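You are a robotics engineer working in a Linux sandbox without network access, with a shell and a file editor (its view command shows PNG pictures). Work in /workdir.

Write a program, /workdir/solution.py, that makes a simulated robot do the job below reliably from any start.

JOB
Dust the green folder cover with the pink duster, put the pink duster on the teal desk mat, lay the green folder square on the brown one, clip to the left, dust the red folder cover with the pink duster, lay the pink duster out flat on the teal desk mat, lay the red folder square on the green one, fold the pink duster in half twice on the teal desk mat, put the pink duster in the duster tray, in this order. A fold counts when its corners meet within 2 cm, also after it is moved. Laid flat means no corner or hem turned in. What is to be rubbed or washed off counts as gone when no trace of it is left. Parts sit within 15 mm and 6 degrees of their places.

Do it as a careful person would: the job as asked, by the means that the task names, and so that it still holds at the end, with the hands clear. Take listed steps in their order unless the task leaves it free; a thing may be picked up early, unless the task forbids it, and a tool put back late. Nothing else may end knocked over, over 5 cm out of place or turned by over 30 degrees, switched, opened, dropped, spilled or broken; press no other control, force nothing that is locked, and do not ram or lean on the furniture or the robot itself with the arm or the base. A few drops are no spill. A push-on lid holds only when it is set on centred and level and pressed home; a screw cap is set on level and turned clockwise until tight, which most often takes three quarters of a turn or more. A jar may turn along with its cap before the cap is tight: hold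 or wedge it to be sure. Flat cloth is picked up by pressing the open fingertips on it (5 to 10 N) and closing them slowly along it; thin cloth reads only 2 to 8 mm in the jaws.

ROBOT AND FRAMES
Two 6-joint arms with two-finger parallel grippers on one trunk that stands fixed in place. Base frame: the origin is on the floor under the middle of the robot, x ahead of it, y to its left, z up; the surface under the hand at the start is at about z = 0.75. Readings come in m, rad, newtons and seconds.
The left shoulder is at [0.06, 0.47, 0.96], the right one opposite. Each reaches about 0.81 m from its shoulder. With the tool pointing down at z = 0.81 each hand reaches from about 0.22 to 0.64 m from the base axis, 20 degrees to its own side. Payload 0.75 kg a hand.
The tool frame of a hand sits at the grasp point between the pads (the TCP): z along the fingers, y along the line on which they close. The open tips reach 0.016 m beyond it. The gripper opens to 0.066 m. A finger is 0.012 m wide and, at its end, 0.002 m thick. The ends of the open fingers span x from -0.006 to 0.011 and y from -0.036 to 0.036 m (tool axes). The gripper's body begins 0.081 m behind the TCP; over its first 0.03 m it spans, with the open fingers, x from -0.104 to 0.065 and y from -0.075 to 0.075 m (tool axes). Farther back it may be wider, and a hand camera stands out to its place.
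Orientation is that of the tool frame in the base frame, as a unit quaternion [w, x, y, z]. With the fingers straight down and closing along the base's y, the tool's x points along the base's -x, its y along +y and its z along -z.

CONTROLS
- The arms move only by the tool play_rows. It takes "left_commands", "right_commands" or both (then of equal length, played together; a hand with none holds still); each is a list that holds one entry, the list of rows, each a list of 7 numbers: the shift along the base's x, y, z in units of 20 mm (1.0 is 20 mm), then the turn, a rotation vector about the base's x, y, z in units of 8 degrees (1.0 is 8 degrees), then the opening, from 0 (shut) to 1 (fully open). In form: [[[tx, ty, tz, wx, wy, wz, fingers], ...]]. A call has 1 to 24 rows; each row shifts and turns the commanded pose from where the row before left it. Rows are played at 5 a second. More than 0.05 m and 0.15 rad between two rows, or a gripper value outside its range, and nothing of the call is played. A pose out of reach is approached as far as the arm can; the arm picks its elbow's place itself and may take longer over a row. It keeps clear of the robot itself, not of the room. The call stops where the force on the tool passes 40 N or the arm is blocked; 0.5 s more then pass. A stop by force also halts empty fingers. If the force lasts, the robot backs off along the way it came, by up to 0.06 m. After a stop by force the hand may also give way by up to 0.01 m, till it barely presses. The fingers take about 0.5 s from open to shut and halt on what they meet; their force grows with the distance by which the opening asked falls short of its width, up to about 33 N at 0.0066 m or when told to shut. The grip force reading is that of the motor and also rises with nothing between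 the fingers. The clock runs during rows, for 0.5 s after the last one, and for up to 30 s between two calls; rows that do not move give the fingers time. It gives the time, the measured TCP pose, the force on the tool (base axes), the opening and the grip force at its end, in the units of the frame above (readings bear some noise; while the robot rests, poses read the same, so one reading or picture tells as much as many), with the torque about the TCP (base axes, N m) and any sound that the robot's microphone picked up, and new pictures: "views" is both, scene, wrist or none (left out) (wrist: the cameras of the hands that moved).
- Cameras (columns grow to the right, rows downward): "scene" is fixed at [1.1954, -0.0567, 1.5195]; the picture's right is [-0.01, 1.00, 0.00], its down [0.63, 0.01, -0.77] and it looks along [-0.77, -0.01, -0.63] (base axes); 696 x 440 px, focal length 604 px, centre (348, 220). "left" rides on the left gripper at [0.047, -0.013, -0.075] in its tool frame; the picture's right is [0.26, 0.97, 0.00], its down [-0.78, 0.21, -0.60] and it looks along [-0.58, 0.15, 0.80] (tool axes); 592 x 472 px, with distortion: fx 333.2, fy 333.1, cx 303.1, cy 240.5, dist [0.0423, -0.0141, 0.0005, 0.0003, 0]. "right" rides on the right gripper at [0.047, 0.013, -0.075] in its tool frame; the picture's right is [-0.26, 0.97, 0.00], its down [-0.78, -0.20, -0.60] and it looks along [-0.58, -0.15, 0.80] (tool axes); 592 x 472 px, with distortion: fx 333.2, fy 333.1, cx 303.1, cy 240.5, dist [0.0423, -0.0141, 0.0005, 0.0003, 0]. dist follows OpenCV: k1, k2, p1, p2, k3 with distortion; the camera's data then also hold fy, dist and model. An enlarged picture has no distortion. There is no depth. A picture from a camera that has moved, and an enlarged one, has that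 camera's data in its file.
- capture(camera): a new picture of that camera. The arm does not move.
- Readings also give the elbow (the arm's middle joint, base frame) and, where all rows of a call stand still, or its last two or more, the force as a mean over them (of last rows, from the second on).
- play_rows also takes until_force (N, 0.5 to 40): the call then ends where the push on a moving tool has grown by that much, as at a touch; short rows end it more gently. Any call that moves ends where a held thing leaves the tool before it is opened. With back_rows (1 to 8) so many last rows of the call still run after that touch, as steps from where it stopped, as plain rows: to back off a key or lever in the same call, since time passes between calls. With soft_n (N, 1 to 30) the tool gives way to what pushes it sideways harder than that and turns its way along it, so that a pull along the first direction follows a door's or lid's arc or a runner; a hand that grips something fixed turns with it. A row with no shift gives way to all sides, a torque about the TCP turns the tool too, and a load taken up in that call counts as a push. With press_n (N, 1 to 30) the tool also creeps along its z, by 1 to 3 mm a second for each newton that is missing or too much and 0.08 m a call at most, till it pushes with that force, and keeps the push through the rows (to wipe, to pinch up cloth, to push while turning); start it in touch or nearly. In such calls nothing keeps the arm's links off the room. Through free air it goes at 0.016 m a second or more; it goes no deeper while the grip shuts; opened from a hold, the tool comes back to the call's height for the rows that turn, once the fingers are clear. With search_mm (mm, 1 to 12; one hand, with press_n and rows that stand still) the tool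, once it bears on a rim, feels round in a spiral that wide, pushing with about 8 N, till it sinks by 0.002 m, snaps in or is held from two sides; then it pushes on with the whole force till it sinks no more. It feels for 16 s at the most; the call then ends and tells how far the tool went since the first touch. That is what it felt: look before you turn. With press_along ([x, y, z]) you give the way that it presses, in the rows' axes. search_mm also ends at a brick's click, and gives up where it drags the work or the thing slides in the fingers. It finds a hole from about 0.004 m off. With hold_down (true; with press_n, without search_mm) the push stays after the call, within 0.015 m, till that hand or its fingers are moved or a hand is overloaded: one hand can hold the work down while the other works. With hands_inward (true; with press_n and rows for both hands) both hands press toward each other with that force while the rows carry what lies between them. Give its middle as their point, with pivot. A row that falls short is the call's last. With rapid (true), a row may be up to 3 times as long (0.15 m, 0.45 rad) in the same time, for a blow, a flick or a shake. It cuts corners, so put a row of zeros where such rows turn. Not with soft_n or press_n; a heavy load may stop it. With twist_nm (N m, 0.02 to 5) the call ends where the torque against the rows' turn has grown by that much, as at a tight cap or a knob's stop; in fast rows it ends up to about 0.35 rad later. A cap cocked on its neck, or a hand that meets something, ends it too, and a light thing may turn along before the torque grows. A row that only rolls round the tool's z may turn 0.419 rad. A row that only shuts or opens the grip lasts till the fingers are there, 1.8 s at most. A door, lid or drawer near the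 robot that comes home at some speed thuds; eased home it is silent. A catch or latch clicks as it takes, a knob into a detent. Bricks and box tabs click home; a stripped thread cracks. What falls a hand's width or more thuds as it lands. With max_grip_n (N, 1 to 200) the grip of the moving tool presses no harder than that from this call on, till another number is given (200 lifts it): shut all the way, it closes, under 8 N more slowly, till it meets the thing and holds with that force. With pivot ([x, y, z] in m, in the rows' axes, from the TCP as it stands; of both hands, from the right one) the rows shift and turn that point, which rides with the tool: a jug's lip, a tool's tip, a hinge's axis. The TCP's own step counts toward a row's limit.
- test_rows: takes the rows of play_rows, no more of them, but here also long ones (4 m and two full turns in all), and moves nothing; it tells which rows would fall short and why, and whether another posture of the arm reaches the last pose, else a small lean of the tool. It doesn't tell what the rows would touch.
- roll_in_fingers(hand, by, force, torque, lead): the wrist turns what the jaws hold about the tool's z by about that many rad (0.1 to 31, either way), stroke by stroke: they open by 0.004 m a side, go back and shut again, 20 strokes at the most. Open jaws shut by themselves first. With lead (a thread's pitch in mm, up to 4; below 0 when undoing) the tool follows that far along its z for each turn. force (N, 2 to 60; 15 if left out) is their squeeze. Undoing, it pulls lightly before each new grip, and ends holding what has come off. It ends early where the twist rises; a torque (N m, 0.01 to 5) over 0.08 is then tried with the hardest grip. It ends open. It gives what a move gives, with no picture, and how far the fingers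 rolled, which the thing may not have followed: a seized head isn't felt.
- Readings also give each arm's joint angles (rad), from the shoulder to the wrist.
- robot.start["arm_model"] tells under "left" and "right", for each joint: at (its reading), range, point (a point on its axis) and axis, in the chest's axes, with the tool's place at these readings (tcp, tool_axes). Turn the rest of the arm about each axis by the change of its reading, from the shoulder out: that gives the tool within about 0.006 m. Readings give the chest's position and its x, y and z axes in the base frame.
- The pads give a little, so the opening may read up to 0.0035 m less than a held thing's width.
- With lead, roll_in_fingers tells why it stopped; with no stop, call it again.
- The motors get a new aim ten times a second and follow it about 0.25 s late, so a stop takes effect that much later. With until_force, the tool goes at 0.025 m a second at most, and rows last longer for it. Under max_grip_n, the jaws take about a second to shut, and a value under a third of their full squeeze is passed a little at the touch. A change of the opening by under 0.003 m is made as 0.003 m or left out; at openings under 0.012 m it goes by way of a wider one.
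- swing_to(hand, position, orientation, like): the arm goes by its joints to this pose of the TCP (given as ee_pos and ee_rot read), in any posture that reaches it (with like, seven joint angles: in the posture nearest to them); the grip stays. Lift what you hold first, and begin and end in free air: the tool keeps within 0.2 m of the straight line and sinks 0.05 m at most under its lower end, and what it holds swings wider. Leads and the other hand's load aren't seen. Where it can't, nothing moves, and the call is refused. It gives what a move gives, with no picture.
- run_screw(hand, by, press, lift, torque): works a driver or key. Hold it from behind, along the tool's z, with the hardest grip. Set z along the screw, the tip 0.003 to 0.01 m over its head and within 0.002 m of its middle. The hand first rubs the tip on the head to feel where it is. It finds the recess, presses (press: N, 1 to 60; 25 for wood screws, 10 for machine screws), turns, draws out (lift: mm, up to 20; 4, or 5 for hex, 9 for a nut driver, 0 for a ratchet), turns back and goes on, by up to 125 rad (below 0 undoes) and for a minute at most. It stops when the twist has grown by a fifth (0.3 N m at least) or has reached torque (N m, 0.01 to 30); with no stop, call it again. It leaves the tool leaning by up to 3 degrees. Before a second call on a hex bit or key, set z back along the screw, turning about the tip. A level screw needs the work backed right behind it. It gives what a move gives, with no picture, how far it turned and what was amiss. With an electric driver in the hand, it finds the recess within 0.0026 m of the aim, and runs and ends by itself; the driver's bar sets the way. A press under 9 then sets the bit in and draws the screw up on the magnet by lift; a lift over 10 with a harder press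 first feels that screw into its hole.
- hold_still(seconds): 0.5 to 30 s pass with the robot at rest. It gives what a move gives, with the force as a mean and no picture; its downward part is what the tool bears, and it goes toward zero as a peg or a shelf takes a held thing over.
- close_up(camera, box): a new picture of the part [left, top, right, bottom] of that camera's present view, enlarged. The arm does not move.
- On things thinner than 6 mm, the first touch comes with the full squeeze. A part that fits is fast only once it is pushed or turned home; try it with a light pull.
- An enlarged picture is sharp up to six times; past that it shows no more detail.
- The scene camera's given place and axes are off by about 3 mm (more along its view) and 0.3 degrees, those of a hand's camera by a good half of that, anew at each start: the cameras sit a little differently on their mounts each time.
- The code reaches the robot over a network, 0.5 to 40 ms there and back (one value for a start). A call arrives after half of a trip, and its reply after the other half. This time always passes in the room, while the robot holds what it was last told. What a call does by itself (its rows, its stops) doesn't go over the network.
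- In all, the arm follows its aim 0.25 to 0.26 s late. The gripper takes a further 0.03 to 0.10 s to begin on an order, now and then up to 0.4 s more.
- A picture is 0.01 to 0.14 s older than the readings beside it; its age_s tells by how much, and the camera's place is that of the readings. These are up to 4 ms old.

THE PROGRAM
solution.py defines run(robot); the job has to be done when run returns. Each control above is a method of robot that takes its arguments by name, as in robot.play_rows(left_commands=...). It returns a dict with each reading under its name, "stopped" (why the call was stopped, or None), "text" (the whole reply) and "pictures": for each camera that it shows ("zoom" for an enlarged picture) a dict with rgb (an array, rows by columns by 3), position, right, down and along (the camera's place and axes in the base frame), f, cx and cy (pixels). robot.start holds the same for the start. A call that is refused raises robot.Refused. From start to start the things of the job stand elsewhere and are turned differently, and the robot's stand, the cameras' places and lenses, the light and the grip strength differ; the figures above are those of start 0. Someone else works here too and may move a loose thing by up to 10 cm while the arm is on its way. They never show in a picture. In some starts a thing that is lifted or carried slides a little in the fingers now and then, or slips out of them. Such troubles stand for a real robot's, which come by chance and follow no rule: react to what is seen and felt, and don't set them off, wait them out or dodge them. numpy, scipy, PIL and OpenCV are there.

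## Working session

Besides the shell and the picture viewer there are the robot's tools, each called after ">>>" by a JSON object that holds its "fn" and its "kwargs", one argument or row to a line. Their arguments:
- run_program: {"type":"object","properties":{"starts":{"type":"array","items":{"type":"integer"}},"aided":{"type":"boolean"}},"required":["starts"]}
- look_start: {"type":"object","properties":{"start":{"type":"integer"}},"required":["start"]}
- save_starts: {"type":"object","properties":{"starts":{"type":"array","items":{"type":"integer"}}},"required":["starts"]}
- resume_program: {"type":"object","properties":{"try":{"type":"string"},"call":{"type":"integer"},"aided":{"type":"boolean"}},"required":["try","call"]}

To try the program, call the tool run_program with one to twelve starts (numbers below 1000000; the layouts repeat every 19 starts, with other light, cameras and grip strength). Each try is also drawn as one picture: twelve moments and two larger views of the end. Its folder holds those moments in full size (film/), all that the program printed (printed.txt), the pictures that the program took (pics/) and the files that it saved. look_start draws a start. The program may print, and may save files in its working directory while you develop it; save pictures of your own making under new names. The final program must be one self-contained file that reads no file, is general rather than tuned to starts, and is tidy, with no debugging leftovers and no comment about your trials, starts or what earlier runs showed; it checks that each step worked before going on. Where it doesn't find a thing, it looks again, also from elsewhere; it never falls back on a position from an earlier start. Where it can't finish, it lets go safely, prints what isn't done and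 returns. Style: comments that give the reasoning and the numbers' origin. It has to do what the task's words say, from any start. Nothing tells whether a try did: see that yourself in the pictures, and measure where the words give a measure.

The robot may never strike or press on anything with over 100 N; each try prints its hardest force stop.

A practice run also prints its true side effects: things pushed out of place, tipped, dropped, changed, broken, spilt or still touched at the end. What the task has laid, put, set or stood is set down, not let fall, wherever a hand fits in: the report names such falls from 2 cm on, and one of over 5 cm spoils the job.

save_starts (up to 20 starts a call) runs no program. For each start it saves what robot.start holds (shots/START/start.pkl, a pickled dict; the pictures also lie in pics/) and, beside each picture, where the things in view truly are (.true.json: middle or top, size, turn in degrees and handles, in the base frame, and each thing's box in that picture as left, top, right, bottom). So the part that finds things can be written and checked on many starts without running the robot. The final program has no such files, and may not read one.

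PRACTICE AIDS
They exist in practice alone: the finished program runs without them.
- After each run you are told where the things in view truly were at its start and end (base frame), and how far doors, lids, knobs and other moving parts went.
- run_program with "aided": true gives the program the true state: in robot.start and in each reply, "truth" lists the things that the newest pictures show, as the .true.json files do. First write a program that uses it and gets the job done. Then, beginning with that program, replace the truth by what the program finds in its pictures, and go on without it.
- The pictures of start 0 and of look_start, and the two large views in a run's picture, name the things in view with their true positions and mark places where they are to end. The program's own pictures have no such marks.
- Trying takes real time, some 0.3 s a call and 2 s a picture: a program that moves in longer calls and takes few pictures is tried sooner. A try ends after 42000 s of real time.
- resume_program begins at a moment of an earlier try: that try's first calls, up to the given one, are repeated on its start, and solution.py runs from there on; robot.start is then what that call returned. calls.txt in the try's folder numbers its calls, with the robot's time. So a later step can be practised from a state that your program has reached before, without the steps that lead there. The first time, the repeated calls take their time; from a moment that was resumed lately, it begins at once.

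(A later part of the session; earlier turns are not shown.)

>>> {"fn": "run_program", "kwargs": {
  "starts": [4020,4023,3011,2030,4022,5001,5003,5009,5014,5015,5017,5018],
  "aided": true
}}

```text
start 4020: the program ran to its end; ended at 303 s after 271 calls; force stops 0; side effects: none; picture: runs/022_start4020/film.png
truly, at the start (base frame, m): pink duster middle [0.48, -0.085, 0.759], its own corners [[0.346, 0.06, 0.758], [0.345, -0.232, 0.757], [0.614, -0.23, 0.757], [0.614, 0.048, 0.757]], 98% lying open; green folder cover middle [0.499, 0.243, 0.812], turned to -0.0 degrees (shut 0.0, open 182.0); teal desk mat top [0.48, -0.085, 0.754], turned -90.0 degrees; green folder middle [0.504, 0.257, 0.806], turned -90.0 degrees; red folder cover middle [0.499, 0.272, 0.798], turned to -0.0 degrees (shut 0.0, open 182.0); red folder middle [0.504, 0.285, 0.792], turned -91.0 degrees; teal desk mat middle [0.48, -0.085, 0.752], turned -90.0 degrees; duster tray middle [0.504, 0.269, 0.767], turned -91.0 degrees
truly, at the end (base frame, m): pink duster middle [0.474, 0.285, 0.767], its own corners [[0.415, 0.204, 0.765], [0.422, 0.206, 0.76], [0.416, 0.216, 0.757], [0.416, 0.216, 0.776]], 27% lying open; teal desk mat top [0.478, -0.096, 0.754], turned -89.0 degrees; green folder middle [0.478, -0.428, 0.785], turned -88.0 degrees; red folder cover middle [0.476, -0.444, 0.805], turned to -0.0 degrees (shut 0.0, open 182.0); red folder middle [0.48, -0.43, 0.799], turned -87.0 degrees; dust tray top [0.51, 0.271, 0.754], turned -90.0 degrees; teal desk mat middle [0.478, -0.096, 0.752], turned -89.0 degrees
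truly, parts that move: green folder cover turns from 0 (shut) to 182 (open) degrees: -0 at the start, -0 to 0.7 on the way, -0 at the end; red folder cover turns from 0 (shut) to 182 (open) degrees: -0 at the start, -0 to 0.7 on the way, -0 at the end; brown folder cover turns from 0 (shut) to 182 (open) degrees: -0 at the start, -0 to -0 on the way, -0 at the end; grey folder cover turns from 0 (shut) to 182 (open) degrees: -0 at the start, -0 to -0 on the way, -0 at the end; stationery drawer slides from 0 (shut) to 270 (open) mm: 0 at the start, 0 to 0 on the way, 0 at the end
Done.

start 4023: the program ran to its end; ended at 375 s after 338 calls; force stops 0; side effects: none; picture: runs/022_start4023/film.png
truly, at the start (base frame, m): pink duster middle [0.43, -0.185, 0.759], its own corners [[0.296, -0.04, 0.758], [0.295, -0.332, 0.757], [0.564, -0.331, 0.757], [0.564, -0.053, 0.757]], 98% lying open; green folder cover middle [0.397, 0.154, 0.812], turned to -0.0 degrees (shut 0.0, open 182.0); teal desk mat top [0.43, -0.185, 0.754], turned -90.0 degrees; green folder middle [0.402, 0.167, 0.806], turned -90.0 degrees; red folder cover middle [0.398, 0.182, 0.798], turned to -0.0 degrees (shut 0.0, open 182.0); red folder middle [0.402, 0.195, 0.792], turned -91.0 degrees; teal desk mat middle [0.43, -0.185, 0.752], turned -90.0 degrees; duster tray middle [0.402, 0.18, 0.767], turned -91.0 degrees; stationery drawer middle [0.364, -0.1, 0.637], slid to 0.0 (shut 0.0, open 0.27)
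truly, at the end (base frame, m): pink duster middle [0.36, 0.186, 0.767], its own corners [[0.293, 0.112, 0.771], [0.291, 0.123, 0.764], [0.292, 0.124, 0.758], [0.29, 0.126, 0.777]], 27% lying open; green folder cover middle [0.433, -0.539, 0.791], turned to -0.0 degrees (shut 0.0, open 182.0); teal desk mat top [0.43, -0.185, 0.754], turned -90.0 degrees; green folder middle [0.437, -0.525, 0.785], turned -88.0 degrees; red folder cover middle [0.431, -0.539, 0.805], turned to -0.0 degrees (shut 0.0, open 182.0); red folder middle [0.435, -0.525, 0.799], turned -87.0 degrees; dust tray top [0.403, 0.177, 0.754], turned -93.0 degrees; duster tray middle [0.403, 0.177, 0.767], turned -93.0 degrees; teal desk mat middle [0.43, -0.185, 0.752], turned -90.0 degrees
truly, parts that move: green folder cover turns from 0 (shut) to 182 (open) degrees: -0 at the start, -0 to 1.3 on the way, -0 at the end; red folder cover turns from 0 (shut) to 182 (open) degrees: -0 at the start, -0 to 1.3 on the way, -0 at the end; stationery drawer slides from 0 (shut) to 270 (open) mm: 0 at the start, 0 to 0 on the way, 0 at the end; brown folder cover turns from 0 (shut) to 182 (open) degrees: -0 at the start, -0 to -0 on the way, -0 at the end; grey folder cover turns from 0 (shut) to 182 (open) degrees: -0 at the start, -0 to -0 on the way, -0 at the end
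Done.

start 3011: the program ran to its end; ended at 300 s after 257 calls; force stops 0; side effects: none; picture: runs/022_start3011/film.png
truly, at the start (base frame, m): pink duster middle [0.449, -0.194, 0.759], its own corners [[0.31, -0.054, 0.758], [0.319, -0.345, 0.757], [0.588, -0.335, 0.757], [0.578, -0.057, 0.757]], 98% lying open; green folder cover middle [0.447, 0.15, 0.812], turned to -0.0 degrees (shut 0.0, open 182.0); teal desk mat top [0.449, -0.194, 0.754], turned -88.0 degrees; green folder middle [0.451, 0.164, 0.806], turned -85.0 degrees; red folder cover middle [0.445, 0.178, 0.798], turned to -0.0 degrees (shut 0.0, open 182.0); red folder middle [0.448, 0.192, 0.792], turned -86.0 degrees; teal desk mat middle [0.449, -0.194, 0.752], turned -88.0 degrees; index card middle [0.66, 0.22, 0.751], turned -87.0 degrees
truly, at the end (base frame, m): pink duster middle [0.395, 0.194, 0.767], its own corners [[0.326, 0.121, 0.768], [0.335, 0.12, 0.76], [0.334, 0.129, 0.757], [0.331, 0.13, 0.777]], 27% lying open; green folder cover middle [0.428, -0.544, 0.791], turned to -0.0 degrees (shut 0.0, open 182.0); teal desk mat top [0.449, -0.194, 0.754], turned -88.0 degrees; green folder middle [0.432, -0.531, 0.785], turned -89.0 degrees; red folder cover middle [0.427, -0.548, 0.805], turned to -0.0 degrees (shut 0.0, open 182.0); red folder middle [0.431, -0.534, 0.799], turned -90.0 degrees; dust tray top [0.448, 0.185, 0.754], turned -88.0 degrees; duster tray middle [0.448, 0.185, 0.767], turned -88.0 degrees; teal desk mat middle [0.449, -0.194, 0.752], turned -88.0 degrees
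truly, parts that move: green folder cover turns from 0 (shut) to 182 (open) degrees: -0 at the start, -0 to 1.4 on the way, -0 at the end; red folder cover turns from 0 (shut) to 182 (open) degrees: -0 at the start, -0 to 1 on the way, -0 at the end; brown folder cover turns from 0 (shut) to 182 (open) degrees: -0 at the start, -0 to -0 on the way, -0 at the end; grey folder cover turns from 0 (shut) to 182 (open) degrees: -0 at the start, -0 to -0 on the way, -0 at the end
Done.

start 2030: the program ran to its end; ended at 424 s after 374 calls; force stops 0; side effects: none; picture: runs/022_start2030/film.png
truly, at the start (base frame, m): pink duster middle [0.479, -0.088, 0.759], its own corners [[0.344, 0.056, 0.758], [0.346, -0.236, 0.757], [0.615, -0.231, 0.757], [0.612, 0.047, 0.757]], 100% lying open; green folder cover middle [0.419, 0.259, 0.812], turned to -0.0 degrees (shut 0.0, open 182.0); teal desk mat top [0.479, -0.087, 0.754], turned -89.0 degrees; green folder middle [0.424, 0.273, 0.806], turned -89.0 degrees; red folder cover middle [0.419, 0.287, 0.798], turned to -0.0 degrees (shut 0.0, open 182.0); red folder middle [0.424, 0.301, 0.792], turned -90.0 degrees; duster tray middle [0.424, 0.285, 0.767], turned -90.0 degrees; teal desk mat middle [0.479, -0.087, 0.752], turned -89.0 degrees; index card middle [0.66, 0.32, 0.751], turned -87.0 degrees
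truly, at the end (base frame, m): pink duster middle [0.386, 0.32, 0.767], its own corners [[0.317, 0.244, 0.763], [0.32, 0.256, 0.76], [0.323, 0.267, 0.757], [0.322, 0.252, 0.775]], 28% lying open; green folder cover middle [0.427, -0.439, 0.791], turned to -0.0 degrees (shut 0.0, open 182.0); teal desk mat top [0.479, -0.088, 0.754], turned -89.0 degrees; green folder middle [0.432, -0.426, 0.785], turned -90.0 degrees; red folder cover middle [0.422, -0.44, 0.805], turned to -0.0 degrees (shut 0.0, open 182.0); red folder middle [0.427, -0.427, 0.799], turned -90.0 degrees; dust tray top [0.424, 0.297, 0.754], turned -92.0 degrees; duster tray middle [0.424, 0.297, 0.767], turned -92.0 degrees; brown folder middle [0.43, -0.425, 0.771], turned -89.0 degrees; grey folder middle [0.43, -0.425, 0.757], turned -90.0 degrees; teal desk mat middle [0.479, -0.088, 0.752], turned -89.0 degrees
truly, parts that move: green folder cover turns from 0 (shut) to 182 (open) degrees: -0 at the start, -0 to 1.1 on the way, -0 at the end; red folder cover turns from 0 (shut) to 182 (open) degrees: -0 at the start, -0 to 0.9 on the way, -0 at the end; brown folder cover turns from 0 (shut) to 182 (open) degrees: -0 at the start, -0 to -0 on the way, -0 at the end; grey folder cover turns from 0 (shut) to 182 (open) degrees: -0 at the start, -0 to -0 on the way, -0 at the end
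Done.

start 4022: the program ran to its end; ended at 451 s after 407 calls; force stops 0; side effects: none; picture: runs/022_start4022/film.png
truly, at the start (base frame, m): pink duster middle [0.555, -0.09, 0.759], its own corners [[0.417, 0.052, 0.758], [0.425, -0.24, 0.757], [0.694, -0.231, 0.757], [0.685, 0.047, 0.757]], 98% lying open; green folder cover middle [0.494, 0.242, 0.812], turned to -0.0 degrees (shut 0.0, open 182.0); teal desk mat top [0.556, -0.089, 0.754], turned -88.0 degrees; green folder middle [0.499, 0.256, 0.806], turned -90.0 degrees; red folder cover middle [0.494, 0.27, 0.798], turned to -0.0 degrees (shut 0.0, open 182.0); red folder middle [0.499, 0.284, 0.792], turned -91.0 degrees; teal desk mat middle [0.556, -0.089, 0.752], turned -88.0 degrees; duster tray middle [0.499, 0.268, 0.767], turned -91.0 degrees; stationery drawer middle [0.464, 0.0, 0.637], slid to 0.0 (shut 0.0, open 0.27)
truly, at the end (base frame, m): pink duster middle [0.483, 0.312, 0.767], its own corners [[0.411, 0.245, 0.769], [0.42, 0.238, 0.76], [0.419, 0.249, 0.757], [0.418, 0.251, 0.775]], 27% lying open; green folder cover middle [0.526, -0.443, 0.791], turned to -0.0 degrees (shut 0.0, open 182.0); teal desk mat top [0.555, -0.092, 0.754], turned -88.0 degrees; green folder middle [0.53, -0.43, 0.785], turned -90.0 degrees; red folder cover middle [0.526, -0.446, 0.805], turned to -0.0 degrees (shut 0.0, open 182.0); red folder middle [0.531, -0.433, 0.799], turned -90.0 degrees; dust tray top [0.498, 0.294, 0.754], turned -94.0 degrees; duster tray middle [0.498, 0.294, 0.767], turned -94.0 degrees
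truly, parts that move: green folder cover turns from 0 (shut) to 182 (open) degrees: -0 at the start, -0 to 0.9 on the way, -0 at the end; red folder cover turns from 0 (shut) to 182 (open) degrees: -0 at the start, -0 to 0.8 on the way, -0 at the end; stationery drawer slides from 0 (shut) to 270 (open) mm: 0 at the start, 0 to 0 on the way, 0 at the end; brown folder cover turns from 0 (shut) to 182 (open) degrees: -0 at the start, -0 to -0 on the way, -0 at the end; grey folder cover turns from 0 (shut) to 182 (open) degrees: -0 at the start, -0 to -0 on the way, -0 at the end; cleaning drawer slides from 0 (shut) to 270 (open) mm: 0 at the start, 0 to 0 on the way, 0 at the end; black-spined folder cover turns from 0 (shut) to 182 (open) degrees: -0 at the start, -0 to -0 on the way, -0 at the end
Done.

start 5001: the program ran to its end; ended at 277 s after 238 calls; force stops 0; side effects: none; picture: runs/022_start5001/film.png
truly, at the start (base frame, m): pink duster middle [0.43, -0.185, 0.759], its own corners [[0.296, -0.04, 0.758], [0.295, -0.332, 0.757], [0.564, -0.331, 0.757], [0.564, -0.053, 0.757]], 98% lying open; green folder cover middle [0.381, 0.138, 0.812], turned to -0.0 degrees (shut 0.0, open 182.0); teal desk mat top [0.43, -0.185, 0.754], turned -90.0 degrees; green folder middle [0.386, 0.151, 0.806], turned -92.0 degrees; red folder cover middle [0.382, 0.166, 0.798], turned to -0.0 degrees (shut 0.0, open 182.0); red folder middle [0.387, 0.179, 0.792], turned -93.0 degrees; duster tray middle [0.387, 0.164, 0.767], turned -93.0 degrees; teal desk mat middle [0.43, -0.185, 0.752], turned -90.0 degrees; index card middle [0.66, 0.22, 0.751], turned -87.0 degrees
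truly, at the end (base frame, m): pink duster middle [0.361, 0.197, 0.766], its own corners [[0.294, 0.122, 0.77], [0.301, 0.126, 0.76], [0.296, 0.131, 0.757], [0.295, 0.134, 0.777]], 27% lying open; green folder cover middle [0.428, -0.535, 0.791], turned to -0.0 degrees (shut 0.0, open 182.0); teal desk mat top [0.43, -0.185, 0.754], turned -90.0 degrees; green folder middle [0.433, -0.522, 0.785], turned -90.0 degrees; red folder cover middle [0.43, -0.534, 0.805], turned to -0.0 degrees (shut 0.0, open 182.0); red folder middle [0.435, -0.521, 0.799], turned -92.0 degrees; dust tray top [0.387, 0.173, 0.754], turned -94.0 degrees; duster tray middle [0.387, 0.173, 0.767], turned -94.0 degrees; teal desk mat middle [0.43, -0.185, 0.752], turned -90.0 degrees
truly, parts that move: green folder cover turns from 0 (shut) to 182 (open) degrees: -0 at the start, -0 to 0.2 on the way, -0 at the end; red folder cover turns from 0 (shut) to 182 (open) degrees: -0 at the start, -0 to 0.1 on the way, -0 at the end; stationery drawer slides from 0 (shut) to 270 (open) mm: 0 at the start, 0 to 0 on the way, 0 at the end; brown folder cover turns from 0 (shut) to 182 (open) degrees: -0 at the start, -0 to -0 on the way, -0 at the end; grey folder cover turns from 0 (shut) to 182 (open) degrees: -0 at the start, -0 to -0 on the way, -0 at the end
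Done.

start 5003: the program ran to its end; ended at 314 s after 276 calls; force stops 0; side effects: none; picture: runs/022_start5003/film.png
truly, at the start (base frame, m): pink duster middle [0.458, -0.195, 0.759], its own corners [[0.322, -0.052, 0.758], [0.325, -0.343, 0.757], [0.594, -0.338, 0.757], [0.59, -0.06, 0.757]], 99% lying open; green folder cover middle [0.406, 0.157, 0.812], turned to -0.0 degrees (shut 0.0, open 182.0); teal desk mat top [0.458, -0.195, 0.754], turned -89.0 degrees; green folder middle [0.411, 0.17, 0.806], turned -91.0 degrees; red folder cover middle [0.408, 0.185, 0.798], turned to -0.0 degrees (shut 0.0, open 182.0); red folder middle [0.413, 0.198, 0.792], turned -92.0 degrees; duster tray middle [0.412, 0.183, 0.767], turned -92.0 degrees; teal desk mat middle [0.458, -0.195, 0.752], turned -89.0 degrees
truly, at the end (base frame, m): pink duster middle [0.382, 0.234, 0.767], its own corners [[0.302, 0.172, 0.765], [0.312, 0.172, 0.757], [0.313, 0.188, 0.757], [0.313, 0.169, 0.777]], 27% lying open; green folder cover middle [0.426, -0.54, 0.791], turned to -0.0 degrees (shut 0.0, open 182.0); teal desk mat top [0.458, -0.195, 0.754], turned -89.0 degrees; green folder middle [0.431, -0.526, 0.785], turned -89.0 degrees; red folder cover middle [0.426, -0.54, 0.805], turned to -0.0 degrees (shut 0.0, open 182.0); red folder middle [0.43, -0.526, 0.799], turned -88.0 degrees; dust tray top [0.408, 0.206, 0.754], turned -96.0 degrees; duster tray middle [0.408, 0.206, 0.767], turned -96.0 degrees; teal desk mat middle [0.458, -0.195, 0.752], turned -89.0 degrees
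truly, parts that move: green folder cover turns from 0 (shut) to 182 (open) degrees: -0 at the start, -0 to 1 on the way, -0 at the end; red folder cover turns from 0 (shut) to 182 (open) degrees: -0 at the start, -0 to 1.2 on the way, -0 at the end; brown folder cover turns from 0 (shut) to 182 (open) degrees: -0 at the start, -0 to -0 on the way, -0 at the end; grey folder cover turns from 0 (shut) to 182 (open) degrees: -0 at the start, -0 to -0 on the way, -0 at the end
Done.

start 5009: the program ran to its end; ended at 300 s after 272 calls; force stops 0; side effects: none; picture: runs/022_start5009/film.png
truly, at the start (base frame, m): pink duster middle [0.484, -0.095, 0.759], its own corners [[0.355, 0.055, 0.758], [0.344, -0.237, 0.757], [0.613, -0.245, 0.757], [0.622, 0.033, 0.757]], 99% lying open; green folder cover middle [0.477, 0.244, 0.812], turned to -0.0 degrees (shut 0.0, open 182.0); teal desk mat top [0.484, -0.095, 0.754], turned -92.0 degrees; green folder middle [0.481, 0.257, 0.806], turned -88.0 degrees; red folder cover middle [0.476, 0.272, 0.798], turned to -0.0 degrees (shut 0.0, open 182.0); red folder middle [0.481, 0.285, 0.792], turned -89.0 degrees; teal desk mat middle [0.484, -0.095, 0.752], turned -92.0 degrees; duster tray middle [0.481, 0.27, 0.767], turned -89.0 degrees
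truly, at the end (base frame, m): pink duster middle [0.422, 0.285, 0.766], its own corners [[0.36, 0.21, 0.768], [0.359, 0.211, 0.761], [0.357, 0.217, 0.757], [0.361, 0.222, 0.777]], 26% lying open; green folder cover middle [0.476, -0.444, 0.791], turned to -0.0 degrees (shut 0.0, open 182.0); teal desk mat top [0.484, -0.095, 0.754], turned -92.0 degrees; green folder middle [0.481, -0.431, 0.785], turned -90.0 degrees; red folder cover middle [0.477, -0.45, 0.805], turned to -0.0 degrees (shut 0.0, open 182.0); red folder middle [0.481, -0.436, 0.799], turned -91.0 degrees; dust tray top [0.477, 0.263, 0.754], turned -92.0 degrees; duster tray middle [0.477, 0.263, 0.767], turned -92.0 degrees; teal desk mat middle [0.484, -0.095, 0.752], turned -92.0 degrees; brown folder middle [0.48, -0.425, 0.771], turned -89.0 degrees
truly, parts that move: green folder cover turns from 0 (shut) to 182 (open) degrees: -0 at the start, -0 to 1.3 on the way, -0 at the end; red folder cover turns from 0 (shut) to 182 (open) degrees: -0 at the start, -0 to 1.1 on the way, -0 at the end; stationery drawer slides from 0 (shut) to 270 (open) mm: 0 at the start, 0 to 0 on the way, 0 at the end; brown folder cover turns from 0 (shut) to 182 (open) degrees: -0 at the start, -0 to -0 on the way, -0 at the end; grey folder cover turns from 0 (shut) to 182 (open) degrees: -0 at the start, -0 to -0 on the way, -0 at the end
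Done.

start 5014: the program ran to its end; ended at 414 s after 347 calls; force stops 0; side effects: none; picture: runs/022_start5014/film.png
truly, at the start (base frame, m): pink duster middle [0.502, -0.092, 0.759], its own corners [[0.37, 0.055, 0.758], [0.365, -0.237, 0.757], [0.634, -0.239, 0.757], [0.638, 0.039, 0.757]], 98% lying open; green folder cover middle [0.486, 0.248, 0.812], turned to -0.0 degrees (shut 0.0, open 182.0); teal desk mat top [0.502, -0.092, 0.754], turned -91.0 degrees; green folder middle [0.491, 0.262, 0.806], turned -90.0 degrees; red folder cover middle [0.487, 0.276, 0.798], turned to -0.0 degrees (shut 0.0, open 182.0); red folder middle [0.492, 0.29, 0.792], turned -91.0 degrees; teal desk mat middle [0.502, -0.092, 0.752], turned -91.0 degrees; stationery drawer middle [0.414, 0.0, 0.637], slid to 0.0 (shut 0.0, open 0.27); duster tray middle [0.491, 0.274, 0.767], turned -91.0 degrees
truly, at the end (base frame, m): pink duster middle [0.444, 0.322, 0.767], its own corners [[0.367, 0.259, 0.767], [0.376, 0.261, 0.757], [0.373, 0.272, 0.757], [0.372, 0.262, 0.775]], 27% lying open; green folder cover middle [0.476, -0.44, 0.791], turned to -0.0 degrees (shut 0.0, open 182.0); teal desk mat top [0.501, -0.1, 0.754], turned -90.0 degrees; green folder middle [0.48, -0.427, 0.785], turned -89.0 degrees; red folder cover middle [0.478, -0.446, 0.805], turned to -0.0 degrees (shut 0.0, open 182.0); red folder middle [0.482, -0.432, 0.799], turned -88.0 degrees; dust tray top [0.488, 0.305, 0.754], turned -97.0 degrees; duster tray middle [0.488, 0.305, 0.767], turned -97.0 degrees; brown folder middle [0.48, -0.425, 0.771], turned -89.0 degrees
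truly, parts that move: green folder cover turns from 0 (shut) to 182 (open) degrees: -0 at the start, -0 to 0.7 on the way, -0 at the end; red folder cover turns from 0 (shut) to 182 (open) degrees: -0 at the start, -0 to 0.5 on the way, -0 at the end; stationery drawer slides from 0 (shut) to 270 (open) mm: 0 at the start, 0 to 0 on the way, 0 at the end; brown folder cover turns from 0 (shut) to 182 (open) degrees: -0 at the start, -0 to -0 on the way, -0 at the end; grey folder cover turns from 0 (shut) to 182 (open) degrees: -0 at the start, -0 to -0 on the way, -0 at the end
Done.

start 5015: the program ran to its end; ended at 320 s after 258 calls; force stops 0; side effects: none; picture: runs/022_start5015/film.png
truly, at the start (base frame, m): pink duster middle [0.51, -0.088, 0.759], its own corners [[0.374, 0.055, 0.758], [0.378, -0.237, 0.757], [0.647, -0.231, 0.757], [0.642, 0.047, 0.757]], 100% lying open; green folder cover middle [0.455, 0.257, 0.812], turned to -0.0 degrees (shut 0.0, open 182.0); teal desk mat top [0.511, -0.088, 0.754], turned -89.0 degrees; green folder middle [0.459, 0.27, 0.806], turned -87.0 degrees; red folder cover middle [0.454, 0.285, 0.798], turned to -0.0 degrees (shut 0.0, open 182.0); red folder middle [0.458, 0.298, 0.792], turned -88.0 degrees; teal desk mat middle [0.511, -0.088, 0.752], turned -89.0 degrees; stationery drawer middle [0.414, 0.0, 0.637], slid to 0.0 (shut 0.0, open 0.27); index card middle [0.71, 0.32, 0.751], turned -87.0 degrees
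truly, at the end (base frame, m): pink duster middle [0.428, 0.283, 0.767], its own corners [[0.381, 0.196, 0.768], [0.385, 0.201, 0.761], [0.38, 0.204, 0.757], [0.38, 0.207, 0.778]], 27% lying open; teal desk mat top [0.511, -0.088, 0.754], turned -89.0 degrees; green folder middle [0.485, -0.427, 0.785], turned -90.0 degrees; red folder cover middle [0.479, -0.443, 0.805], turned to -0.0 degrees (shut 0.0, open 182.0); red folder middle [0.484, -0.429, 0.799], turned -91.0 degrees; dust tray top [0.463, 0.263, 0.754], turned -87.0 degrees; brown folder cover middle [0.475, -0.439, 0.777], turned to -0.0 degrees (shut 0.0, open 182.0); grey folder cover middle [0.475, -0.439, 0.763], turned to -0.0 degrees (shut 0.0, open 182.0); brown folder middle [0.48, -0.425, 0.771], turned -89.0 degrees; grey folder middle [0.48, -0.425, 0.757], turned -90.0 degrees
truly, parts that move: green folder cover turns from 0 (shut) to 182 (open) degrees: -0 at the start, -0 to 1.4 on the way, -0 at the end; red folder cover turns from 0 (shut) to 182 (open) degrees: -0 at the start, -0 to -0 on the way, -0 at the end; stationery drawer slides from 0 (shut) to 270 (open) mm: 0 at the start, 0 to 0 on the way, 0 at the end; brown folder cover turns from 0 (shut) to 182 (open) degrees: -0 at the start, -0 to -0 on the way, -0 at the end; grey folder cover turns from 0 (shut) to 182 (open) degrees: -0 at the start, -0 to -0 on the way, -0 at the end; cleaning drawer slides from 0 (shut) to 270 (open) mm: 0 at the start, 0 to 0 on the way, 0 at the end; black-spined folder cover turns from 0 (shut) to 182 (open) degrees: -0 at the start, -0 to -0 on the way, -0 at the end; yellow folder cover turns from 0 (shut) to 182 (open) degrees: -0 at the start, -0 to -0 on the way, -0 at the end
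Done.

start 5017: the program ran to its end; ended at 359 s after 312 calls; force stops 0; side effects: none; picture: runs/022_start5017/film.png
truly, at the start (base frame, m): pink duster middle [0.489, -0.089, 0.759], its own corners [[0.357, 0.059, 0.758], [0.351, -0.233, 0.757], [0.62, -0.237, 0.757], [0.625, 0.042, 0.757]], 98% lying open; green folder cover middle [0.44, 0.258, 0.812], turned to -0.0 degrees (shut 0.0, open 182.0); teal desk mat top [0.489, -0.088, 0.754], turned -91.0 degrees; green folder middle [0.444, 0.271, 0.806], turned -86.0 degrees; red folder cover middle [0.439, 0.286, 0.798], turned to -0.0 degrees (shut 0.0, open 182.0); red folder middle [0.443, 0.299, 0.792], turned -87.0 degrees; duster tray middle [0.444, 0.284, 0.767], turned -87.0 degrees; teal desk mat middle [0.489, -0.088, 0.752], turned -91.0 degrees; stationery drawer middle [0.414, 0.0, 0.637], slid to 0.0 (shut 0.0, open 0.27)
truly, at the end (base frame, m): pink duster middle [0.4, 0.29, 0.766], its own corners [[0.33, 0.215, 0.759], [0.347, 0.218, 0.759], [0.351, 0.228, 0.757], [0.328, 0.226, 0.77]], 29% lying open; green folder cover middle [0.478, -0.438, 0.791], turned to -0.0 degrees (shut 0.0, open 182.0); teal desk mat top [0.489, -0.089, 0.754], turned -91.0 degrees; green folder middle [0.483, -0.425, 0.785], turned -89.0 degrees; red folder cover middle [0.48, -0.437, 0.805], turned to -0.0 degrees (shut 0.0, open 182.0); red folder middle [0.484, -0.424, 0.799], turned -90.0 degrees; dust tray top [0.44, 0.275, 0.754], turned -89.0 degrees; duster tray middle [0.44, 0.275, 0.767], turned -89.0 degrees; brown folder middle [0.48, -0.425, 0.771], turned -89.0 degrees
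truly, parts that move: green folder cover turns from 0 (shut) to 182 (open) degrees: -0 at the start, -0 to 0.1 on the way, -0 at the end; red folder cover turns from 0 (shut) to 182 (open) degrees: -0 at the start, -0 to -0 on the way, -0 at the end; stationery drawer slides from 0 (shut) to 270 (open) mm: 0 at the start, 0 to 0 on the way, 0 at the end; brown folder cover turns from 0 (shut) to 182 (open) degrees: -0 at the start, -0 to -0 on the way, -0 at the end; grey folder cover turns from 0 (shut) to 182 (open) degrees: -0 at the start, -0 to -0 on the way, -0 at the end
Done.

start 5018: the program ran to its end; ended at 321 s after 283 calls; force stops 0; side effects: none; picture: runs/022_start5018/film.png
truly, at the start (base frame, m): pink duster middle [0.48, -0.085, 0.759], its own corners [[0.346, 0.06, 0.758], [0.345, -0.232, 0.757], [0.614, -0.23, 0.757], [0.614, 0.048, 0.757]], 98% lying open; green folder cover middle [0.458, 0.258, 0.812], turned to -0.0 degrees (shut 0.0, open 182.0); teal desk mat top [0.48, -0.085, 0.754], turned -90.0 degrees; green folder middle [0.463, 0.272, 0.806], turned -89.0 degrees; red folder cover middle [0.458, 0.286, 0.798], turned to -0.0 degrees (shut 0.0, open 182.0); red folder middle [0.463, 0.3, 0.792], turned -90.0 degrees; teal desk mat middle [0.48, -0.085, 0.752], turned -90.0 degrees; duster tray middle [0.463, 0.284, 0.767], turned -90.0 degrees; index card middle [0.71, 0.32, 0.751], turned -87.0 degrees
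truly, at the end (base frame, m): pink duster middle [0.407, 0.29, 0.767], its own corners [[0.34, 0.214, 0.766], [0.352, 0.22, 0.759], [0.349, 0.23, 0.757], [0.342, 0.221, 0.775]], 28% lying open; green folder cover middle [0.478, -0.441, 0.791], turned to -0.0 degrees (shut 0.0, open 182.0); teal desk mat top [0.48, -0.085, 0.754], turned -90.0 degrees; green folder middle [0.483, -0.427, 0.785], turned -89.0 degrees; red folder cover middle [0.48, -0.442, 0.805], turned to -0.0 degrees (shut 0.0, open 182.0); red folder middle [0.485, -0.428, 0.799], turned -89.0 degrees; dust tray top [0.465, 0.267, 0.754], turned -91.0 degrees; duster tray middle [0.465, 0.267, 0.767], turned -91.0 degrees; teal desk mat middle [0.48, -0.085, 0.752], turned -90.0 degrees
truly, parts that move: green folder cover turns from 0 (shut) to 182 (open) degrees: -0 at the start, -0 to 0.7 on the way, -0 at the end; red folder cover turns from 0 (shut) to 182 (open) degrees: -0 at the start, -0 to 0.6 on the way, -0 at the end; stationery drawer slides from 0 (shut) to 270 (open) mm: 0 at the start, 0 to 0 on the way, 0 at the end; brown folder cover turns from 0 (shut) to 182 (open) degrees: -0 at the start, -0 to -0 on the way, -0 at the end; grey folder cover turns from 0 (shut) to 182 (open) degrees: -0 at the start, -0 to -0 on the way, -0 at the end
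Done.
```

```bash
cd /workdir; python dev/foldsum.py 022 fold1,inspect,wall,in1,in,end 2>&1 | cut -c1-90
```

```text
2030 None yaw 18
  fold1    L top-bot -11  -9 R top-bot  -7  -7
  inspect  c1  -6  -5 c0  -2 -18 c3   5 -13 gap 18 z 5 7 26  c2   9   1
  wall     c1  -3 -12 c0  -4 -27 c3   5 -26 gap 27 z 1 3 11 
  in1      c1  -5  -9 c0 -12 -19 c3  -6 -18 gap 23 z 4 16 23  c2  84 386
  in       c1  -3 -10 c0  -6 -23 c3  -1 -16 gap 24 z 4 7 18 
  end      c1  -3 -11 c0  -6 -23 c3  -1 -15 gap 24 z 3 6 18 
3011 None yaw 5
  fold1    L top-bot   0 -13 R top-bot  -6  -8
  inspect  c1  -3  -8 c0  -8  -9 c3  -1  -3 gap 12 z 4 11 20  c2   2  10
  wall     c1  -2 -11 c0  -8 -11 c3   0  -7 gap 14 z 3 10 17 
  in1      c1   0  -8 c0 -10  -5 c3  -5  -3 gap 11 z 14 19 26  c2  54 292
  in       c1   0  -9 c0  -9  -8 c3  -4   1 gap 12 z 3 11 20 
  end      c1   1  -9 c0  -8  -8 c3  -3   1 gap 11 z 3 11 20 
4020 None yaw 18
  fold1    L top-bot  -5 -13 R top-bot  -1 -12
  inspect  c1   2  -8 c0   1 -10 c3   5  -1 gap 10 z 4 10 20  c2   4  16
  wall     c1   3 -12 c0   0 -14 c3   4  -8 gap 14 z 2 8 17 
  in1      c1   2 -11 c0  -5 -11 c3  -1  -9 gap 12 z 3 8 19  c2 160 363
  in       c1   6  -9 c0   0 -11 c3   3  -4 gap 11 z 3 8 19 
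  end      c1   6 -10 c0  -1 -12 c3   0   0 gap 12 z 3 8 19 
4022 None yaw 19
  fold1    L top-bot  -4 -10 R top-bot  -3 -11
  inspect  c1  -1  -9 c0   2  -9 c3  11  -3 gap 13 z 3 11 20  c2   0  12
  wall     c1  -1 -13 c0  -8  -4 c3  -1   0 gap 13 z 2 11 17 
  in1      c1  -2 -10 c0  -9   0 c3  -4   0 gap 12 z 3 12 18  c2  82 399
  in       c1   1 -11 c0  -8  -4 c3  -1   1 gap 12 z 3 12 18 
  end      c1   1 -11 c0  -8  -4 c3  -1   2 gap 13 z 3 12 18 
4023 None yaw 2
  fold1    L top-bot   2  -8 R top-bot  -5  -9
  inspect  c1  -2  -4 c0   4 -15 c3  -1  -3 gap 16 z 6 14 19  c2   3   3
  wall     c1  -1  -6 c0   2 -19 c3  -2  -9 gap 19 z 4 10 16 
  in1      c1  -1  -1 c0   0 -10 c3  -2  -3 gap 10 z 6 20 22  c2   1 278
  in       c1  -1  -1 c0   1 -11 c3   0  -1 gap 11 z 6 13 19 
  end      c1  -1  -1 c0   1 -12 c3  -2   2 gap 14 z 6 13 19 
5001 None yaw 3
  fold1    L top-bot  -4 -16 R top-bot   0  -7
  inspect  c1   3  -4 c0   0  -8 c3   3   2 gap 10 z 4 17 24  c2   0   8
  wall     c1   5  -6 c0  -2 -12 c3   2  -6 gap 12 z 1 12 18 
  in1      c1   4  -5 c0  -3  -9 c3   0  -4 gap  9 z 3 11 20  c2   8 290
  in       c1   4  -5 c0  -3  -9 c3   2  -1 gap  9 z 3 12 20 
  end      c1   5  -5 c0  -2  -9 c3  -1   3 gap 12 z 3 13 20 
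5003 None yaw 2
  fold1    L top-bot  -7 -12 R top-bot   1 -12
  inspect  c1   2 -11 c0  -5 -15 c3   3 -15 gap 16 z 2 10 22  c2   0  15
  wall     c1   0 -18 c0  -8 -20 c3   1 -29 gap 29 z -1 3 11 
  in1      c1  -3 -15 c0 -13 -16 c3  -4 -24 gap 24 z 0 8 19  c2   9 344
  in       c1  -1 -16 c0 -11 -16 c3   0 -21 gap 21 z 0 8 20 
  end      c1  -1 -16 c0 -11 -16 c3   0 -19 gap 19 z 0 8 20 
5009 None yaw 15
  fold1    L top-bot  -1 -14 R top-bot  -2  -9
  inspect  c1   3  -6 c0   6  -6 c3   7   4 gap 11 z 4 11 22  c2  -1   5
  wall     c1   2 -10 c0   4 -10 c3   4  -4 gap 11 z 4 10 18 
  in1      c1   0  -7 c0   1  -9 c3   3  -3 gap  9 z 4 11 20  c2  77 344
  in       c1   2  -6 c0   3  -8 c3   5   4 gap 12 z 4 11 20 
  end      c1   2  -6 c0   3  -7 c3   4   5 gap 12 z 4 11 20 
5014 None yaw 18
  fold1    L top-bot  -6 -14 R top-bot   2  -9
  inspect  c1   7  -7 c0   0 -10 c3   6  -5 gap 10 z -1 12 20  c2  -1  10
  wall     c1   4 -12 c0  -5 -14 c3  -3 -14 gap 15 z 0 9 15 
  in1      c1   0 -12 c0 -10 -11 c3  -8 -12 gap 15 z 0 9 18  c2 107 419
  in       c1   4 -11 c0  -5 -13 c3  -1 -12 gap 14 z 0 10 18 
  end      c1   3 -11 c0  -6 -13 c3  -1 -10 gap 14 z 0 10 18 
5015 None yaw 19
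  fold1    L top-bot  -7 -13 R top-bot  -1  -9
  inspect  c1   1  -6 c0   4  -9 c3   7   0 gap 10 z 5 11 22  c2  -1  11
  wall     c1   4  -9 c0   5 -14 c3   7 -10 gap 15 z 2 7 15 
  in1      c1   3  -5 c0  -3  -4 c3  -2  -2 gap  6 z 3 21 26  c2  85 346
  in       c1   5  -4 c0   0  -8 c3   2   2 gap 10 z 4 11 21 
  end      c1   5  -3 c0   1  -8 c3   0   3 gap 11 z 4 11 21 
5017 None yaw 19
  fold1    L top-bot  -6 -12 R top-bot  -6  -9
  inspect  c1  -4  -9 c0 -13 -11 c3  -8  -2 gap 17 z 2 8 19  c2   2  14
  wall     c1  -4 -11 c0 -15 -16 c3 -12  -9 gap 22 z 0 5 14 
  in1      c1  -7  -8 c0 -24  -6 c3 -23  -3 gap 25 z 2 4 14  c2 102 363
  in       c1  -5 -10 c0 -21 -13 c3 -22  -4 gap 25 z 2 3 13 
  end      c1  -4 -10 c0 -21 -13 c3 -23  -2 gap 25 z 2 2 13 
5018 None yaw 18
  fold1    L top-bot  -9 -15 R top-bot  -1 -13
  inspect  c1   0  -9 c0  -5  -9 c3   5   0 gap 14 z 4 12 20  c2  -2   9
  wall     c1   1 -10 c0  -8 -12 c3   4 -10 gap 14 z 3 7 16 
  in1      c1  -1 -11 c0 -13 -12 c3  -9  -9 gap 18 z 2 9 17  c2  86 376
  in       c1   2 -11 c0 -10 -16 c3  -7 -10 gap 19 z 2 9 18 
  end      c1   3 -10 c0  -9 -16 c3  -7  -9 gap 18 z 2 9 18 
```

```bash
cd /workdir && for d in runs/022_*; do echo "${d: -4}: $(grep -E '^## tray' $d/trace.txt | sed -E 's/.*tray(\[[^]]*\]-?[0-9]+).*/\1/' | tr '\n' ' ') sq=$(grep -c '^## square' $d/trace.txt) $(grep -E '^# bearings' $d/trace.txt | cut -d' ' -f3 | tr '\n' ' ') $(grep -c 'out of reach' $d/trace.txt) $(grep -E '^carry_over' $d/trace.txt | sed -E 's/.*w=([0-9.]+) g=([0-9]+).*/\1\/\2/' | tr '\n' ' ')"; done
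```

```text
2030: [425 294 767]-3  sq=10 155 156 164 155  0 15.1/32 14.5/31 14.5/31 
3011: [448 185 767]2  sq=5 142 146 163 153  0 15.1/22 14.8/20 14.8/20 
4020: ## tray ## tray  sq=5 167 156 156 153  0 14.4/21 14.5/20 
4022: [501 238 767]-2 [501 281 767]-2  sq=8 155 159 95 141  1 13.8/28 13.8/30 
4023: [403 177 767]-3  sq=9 159 158 94 141  20 14.9/19 15.1/18 15.0/18 
5001: [387 171 767]-4  sq=4 165 153 150 153  0 14.3/26 14.3/25 
5003: [408 197 767]-6  sq=4 168 165 153 156  0 14.1/28 14.1/29 14.1/29 14.1/29 
5009: [479 251 767]-1  sq=6 151 159 152 159  0 14.6/22 14.6/22 
5014: [488 243 767]-5 [491 285 767]-6  sq=7 161 161 107 74  0 14.6/24 14.6/24 
5015: ## tray  sq=4 163 135 135 126  0 14.3/22 14.7/20 
5017: [444 262 767]2  sq=4 182 149 136 142  0 14.3/33 13.9/29 
5018: [465 267 767]-1  sq=4 167 163 148 153  0 14.4/32 13.9/30 
```

```bash
cd /workdir && cat tmp/f2.py | head -30; python tmp/f2.py 022 down,lifted,placed 2>&1 | cut -c1-150 | head -60
```

```text
import re,glob,sys,numpy as np
def arr(s): return np.array([[int(x) for x in r.split()] for r in re.findall(r'\[([-\d ]+)\]',s)],float)
for f in sorted(glob.glob(f'runs/{sys.argv[1]}_*/trace.txt')):
    t=open(f).read(); a=re.findall(r'across \[\s*(\S+)\s+(\S+)\s*\] corner \[(.*)\]',t)
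    if not a: continue
    c=np.array(a[0][:2],float); R=np.array([[c[1],-c[0],0],[*c,0],[0,0,1]]); bias=arr(re.search(r'# bias (.*)',t)[1])[0]
    s=t[t.rindex('## fold1'):]; out=[]; cal=[]
    for l in s.split('\n'):
        m=re.match(r'\w+:\d+ t=\S+ r (\[.*?\]) e=(\[.*?\]) ln=(\d+) F=(\[.*?\]) w=(\S+)',l)
        if m: tip=arr(m[1])[0]-bias; ln=m[3]; w=m[5]
        if l.startswith('# cal'): cal.append(l[12:].replace(' ',',').replace(',,',',').replace('[,','['))
        m=re.match(r'## (down|shut|lifted|over2|placed|inspect) (\[\[.*\]\])',l)
        if m:
            o=arr(m[2]); r=lambda d:'%4d%4d%4d'%tuple(np.round(R@d))
            if m[1]=='inspect': out.append(f"rel   c0{r(o[0]-ptip)} c3{r(o[3]-ptip)} c2{r(o[2]-ptip)}"); break
            ptip=tip
            if m[1] in sys.argv[2]: out.append(f"{m[1]:5.5} c0{r(o[0]-tip)} c3{r(o[3]-tip)} z{tip[2]:.0f}"+(f" ln{ln} w{w}" if m[1]=='lifted' else ''))
    print(f[14:18],' | '.join(out)); 
    if len(sys.argv)>3: print('      ',*cal[:3])
2030 down  c0 -73   7   1 c3 -62  16  -7 z764 | lifte c0 -62  20  19 c3 -50  20  20 z781 ln23 w5.7 | place c0 -58 -41  -4 c3 -47 -23  19 z779 | rel   
3011 down  c0 -66   2   0 c3 -66  15  -7 z764 | lifte c0 -61  29   5 c3 -52  35   6 z785 ln17 w4.7 | place c0 -71 -24   1 c3 -63 -14  12 z780 | rel   
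4020 down  c0 -66   9   0 c3 -61  22  -9 z767 | lifte c0 -60  27   5 c3 -50  38   0 z782 ln20 w4.3 | place c0 -65 -18   4 c3 -58  -9   8 z781 | rel   
4022 down  c0 -69   3   1 c3 -64  13  -5 z765 | lifte c0 -55  19  12 c3 -49  22  14 z780 ln30 w4.2 | place c0 -59 -18   9 c3 -50 -12  14 z781 | rel   
4023 down  c0 -66   3  -3 c3 -68  11 -10 z767 | lifte c0 -55  21  17 c3 -53  38   5 z781 ln17 w4.7 | place c0 -57 -33   8 c3 -61 -24   8 z777 | rel   
5001 down  c0 -67  -3   0 c3 -63  13  -7 z765 | lifte c0 -52  31   2 c3 -46  34   3 z789 ln16 w4.2 | place c0 -63 -23   8 c3 -52  -9  15 z778 | rel   
5003 down  c0 -73   0  -2 c3 -66  12 -10 z768 | lifte c0 -60  23   3 c3 -50  34   8 z788 ln17 w4.6 | place c0 -73 -25   1 c3 -59 -22  13 z779 | rel   
5009 down  c0 -67   0  -1 c3 -67  14  -8 z767 | lifte c0 -61  19  -5 c3 -52  32 -12 z785 ln24 w4.5 | place c0 -59 -29  -2 c3 -55 -15  10 z781 | rel   
5014 down  c0 -76   0  -1 c3 -70  14  -7 z768 | lifte c0 -65  18   0 c3 -52  30  -4 z786 ln21 w6.2 | place c0 -73 -25  -3 c3 -65 -18   2 z782 | rel   
5015 down  c0 -69   3   1 c3 -62  16  -7 z765 | lifte c0 -62  17   5 c3 -50  26   3 z781 ln22 w4.6 | place c0 -61 -23  -4 c3 -53 -13   2 z781 | rel   
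5017 down  c0 -69  -4   1 c3 -63   8  -5 z765 | lifte c0 -58  14  15 c3 -43  30   7 z776 ln22 w4.4 | place c0 -74 -17  14 c3 -61 -11  25 z781 | rel   
5018 down  c0 -72  -1  -1 c3 -63  14  -9 z766 | lifte c0 -63  17   9 c3 -50  25   9 z786 ln23 w4.4 | place c0 -71 -22   6 c3 -62 -14   9 z782 | rel   
```

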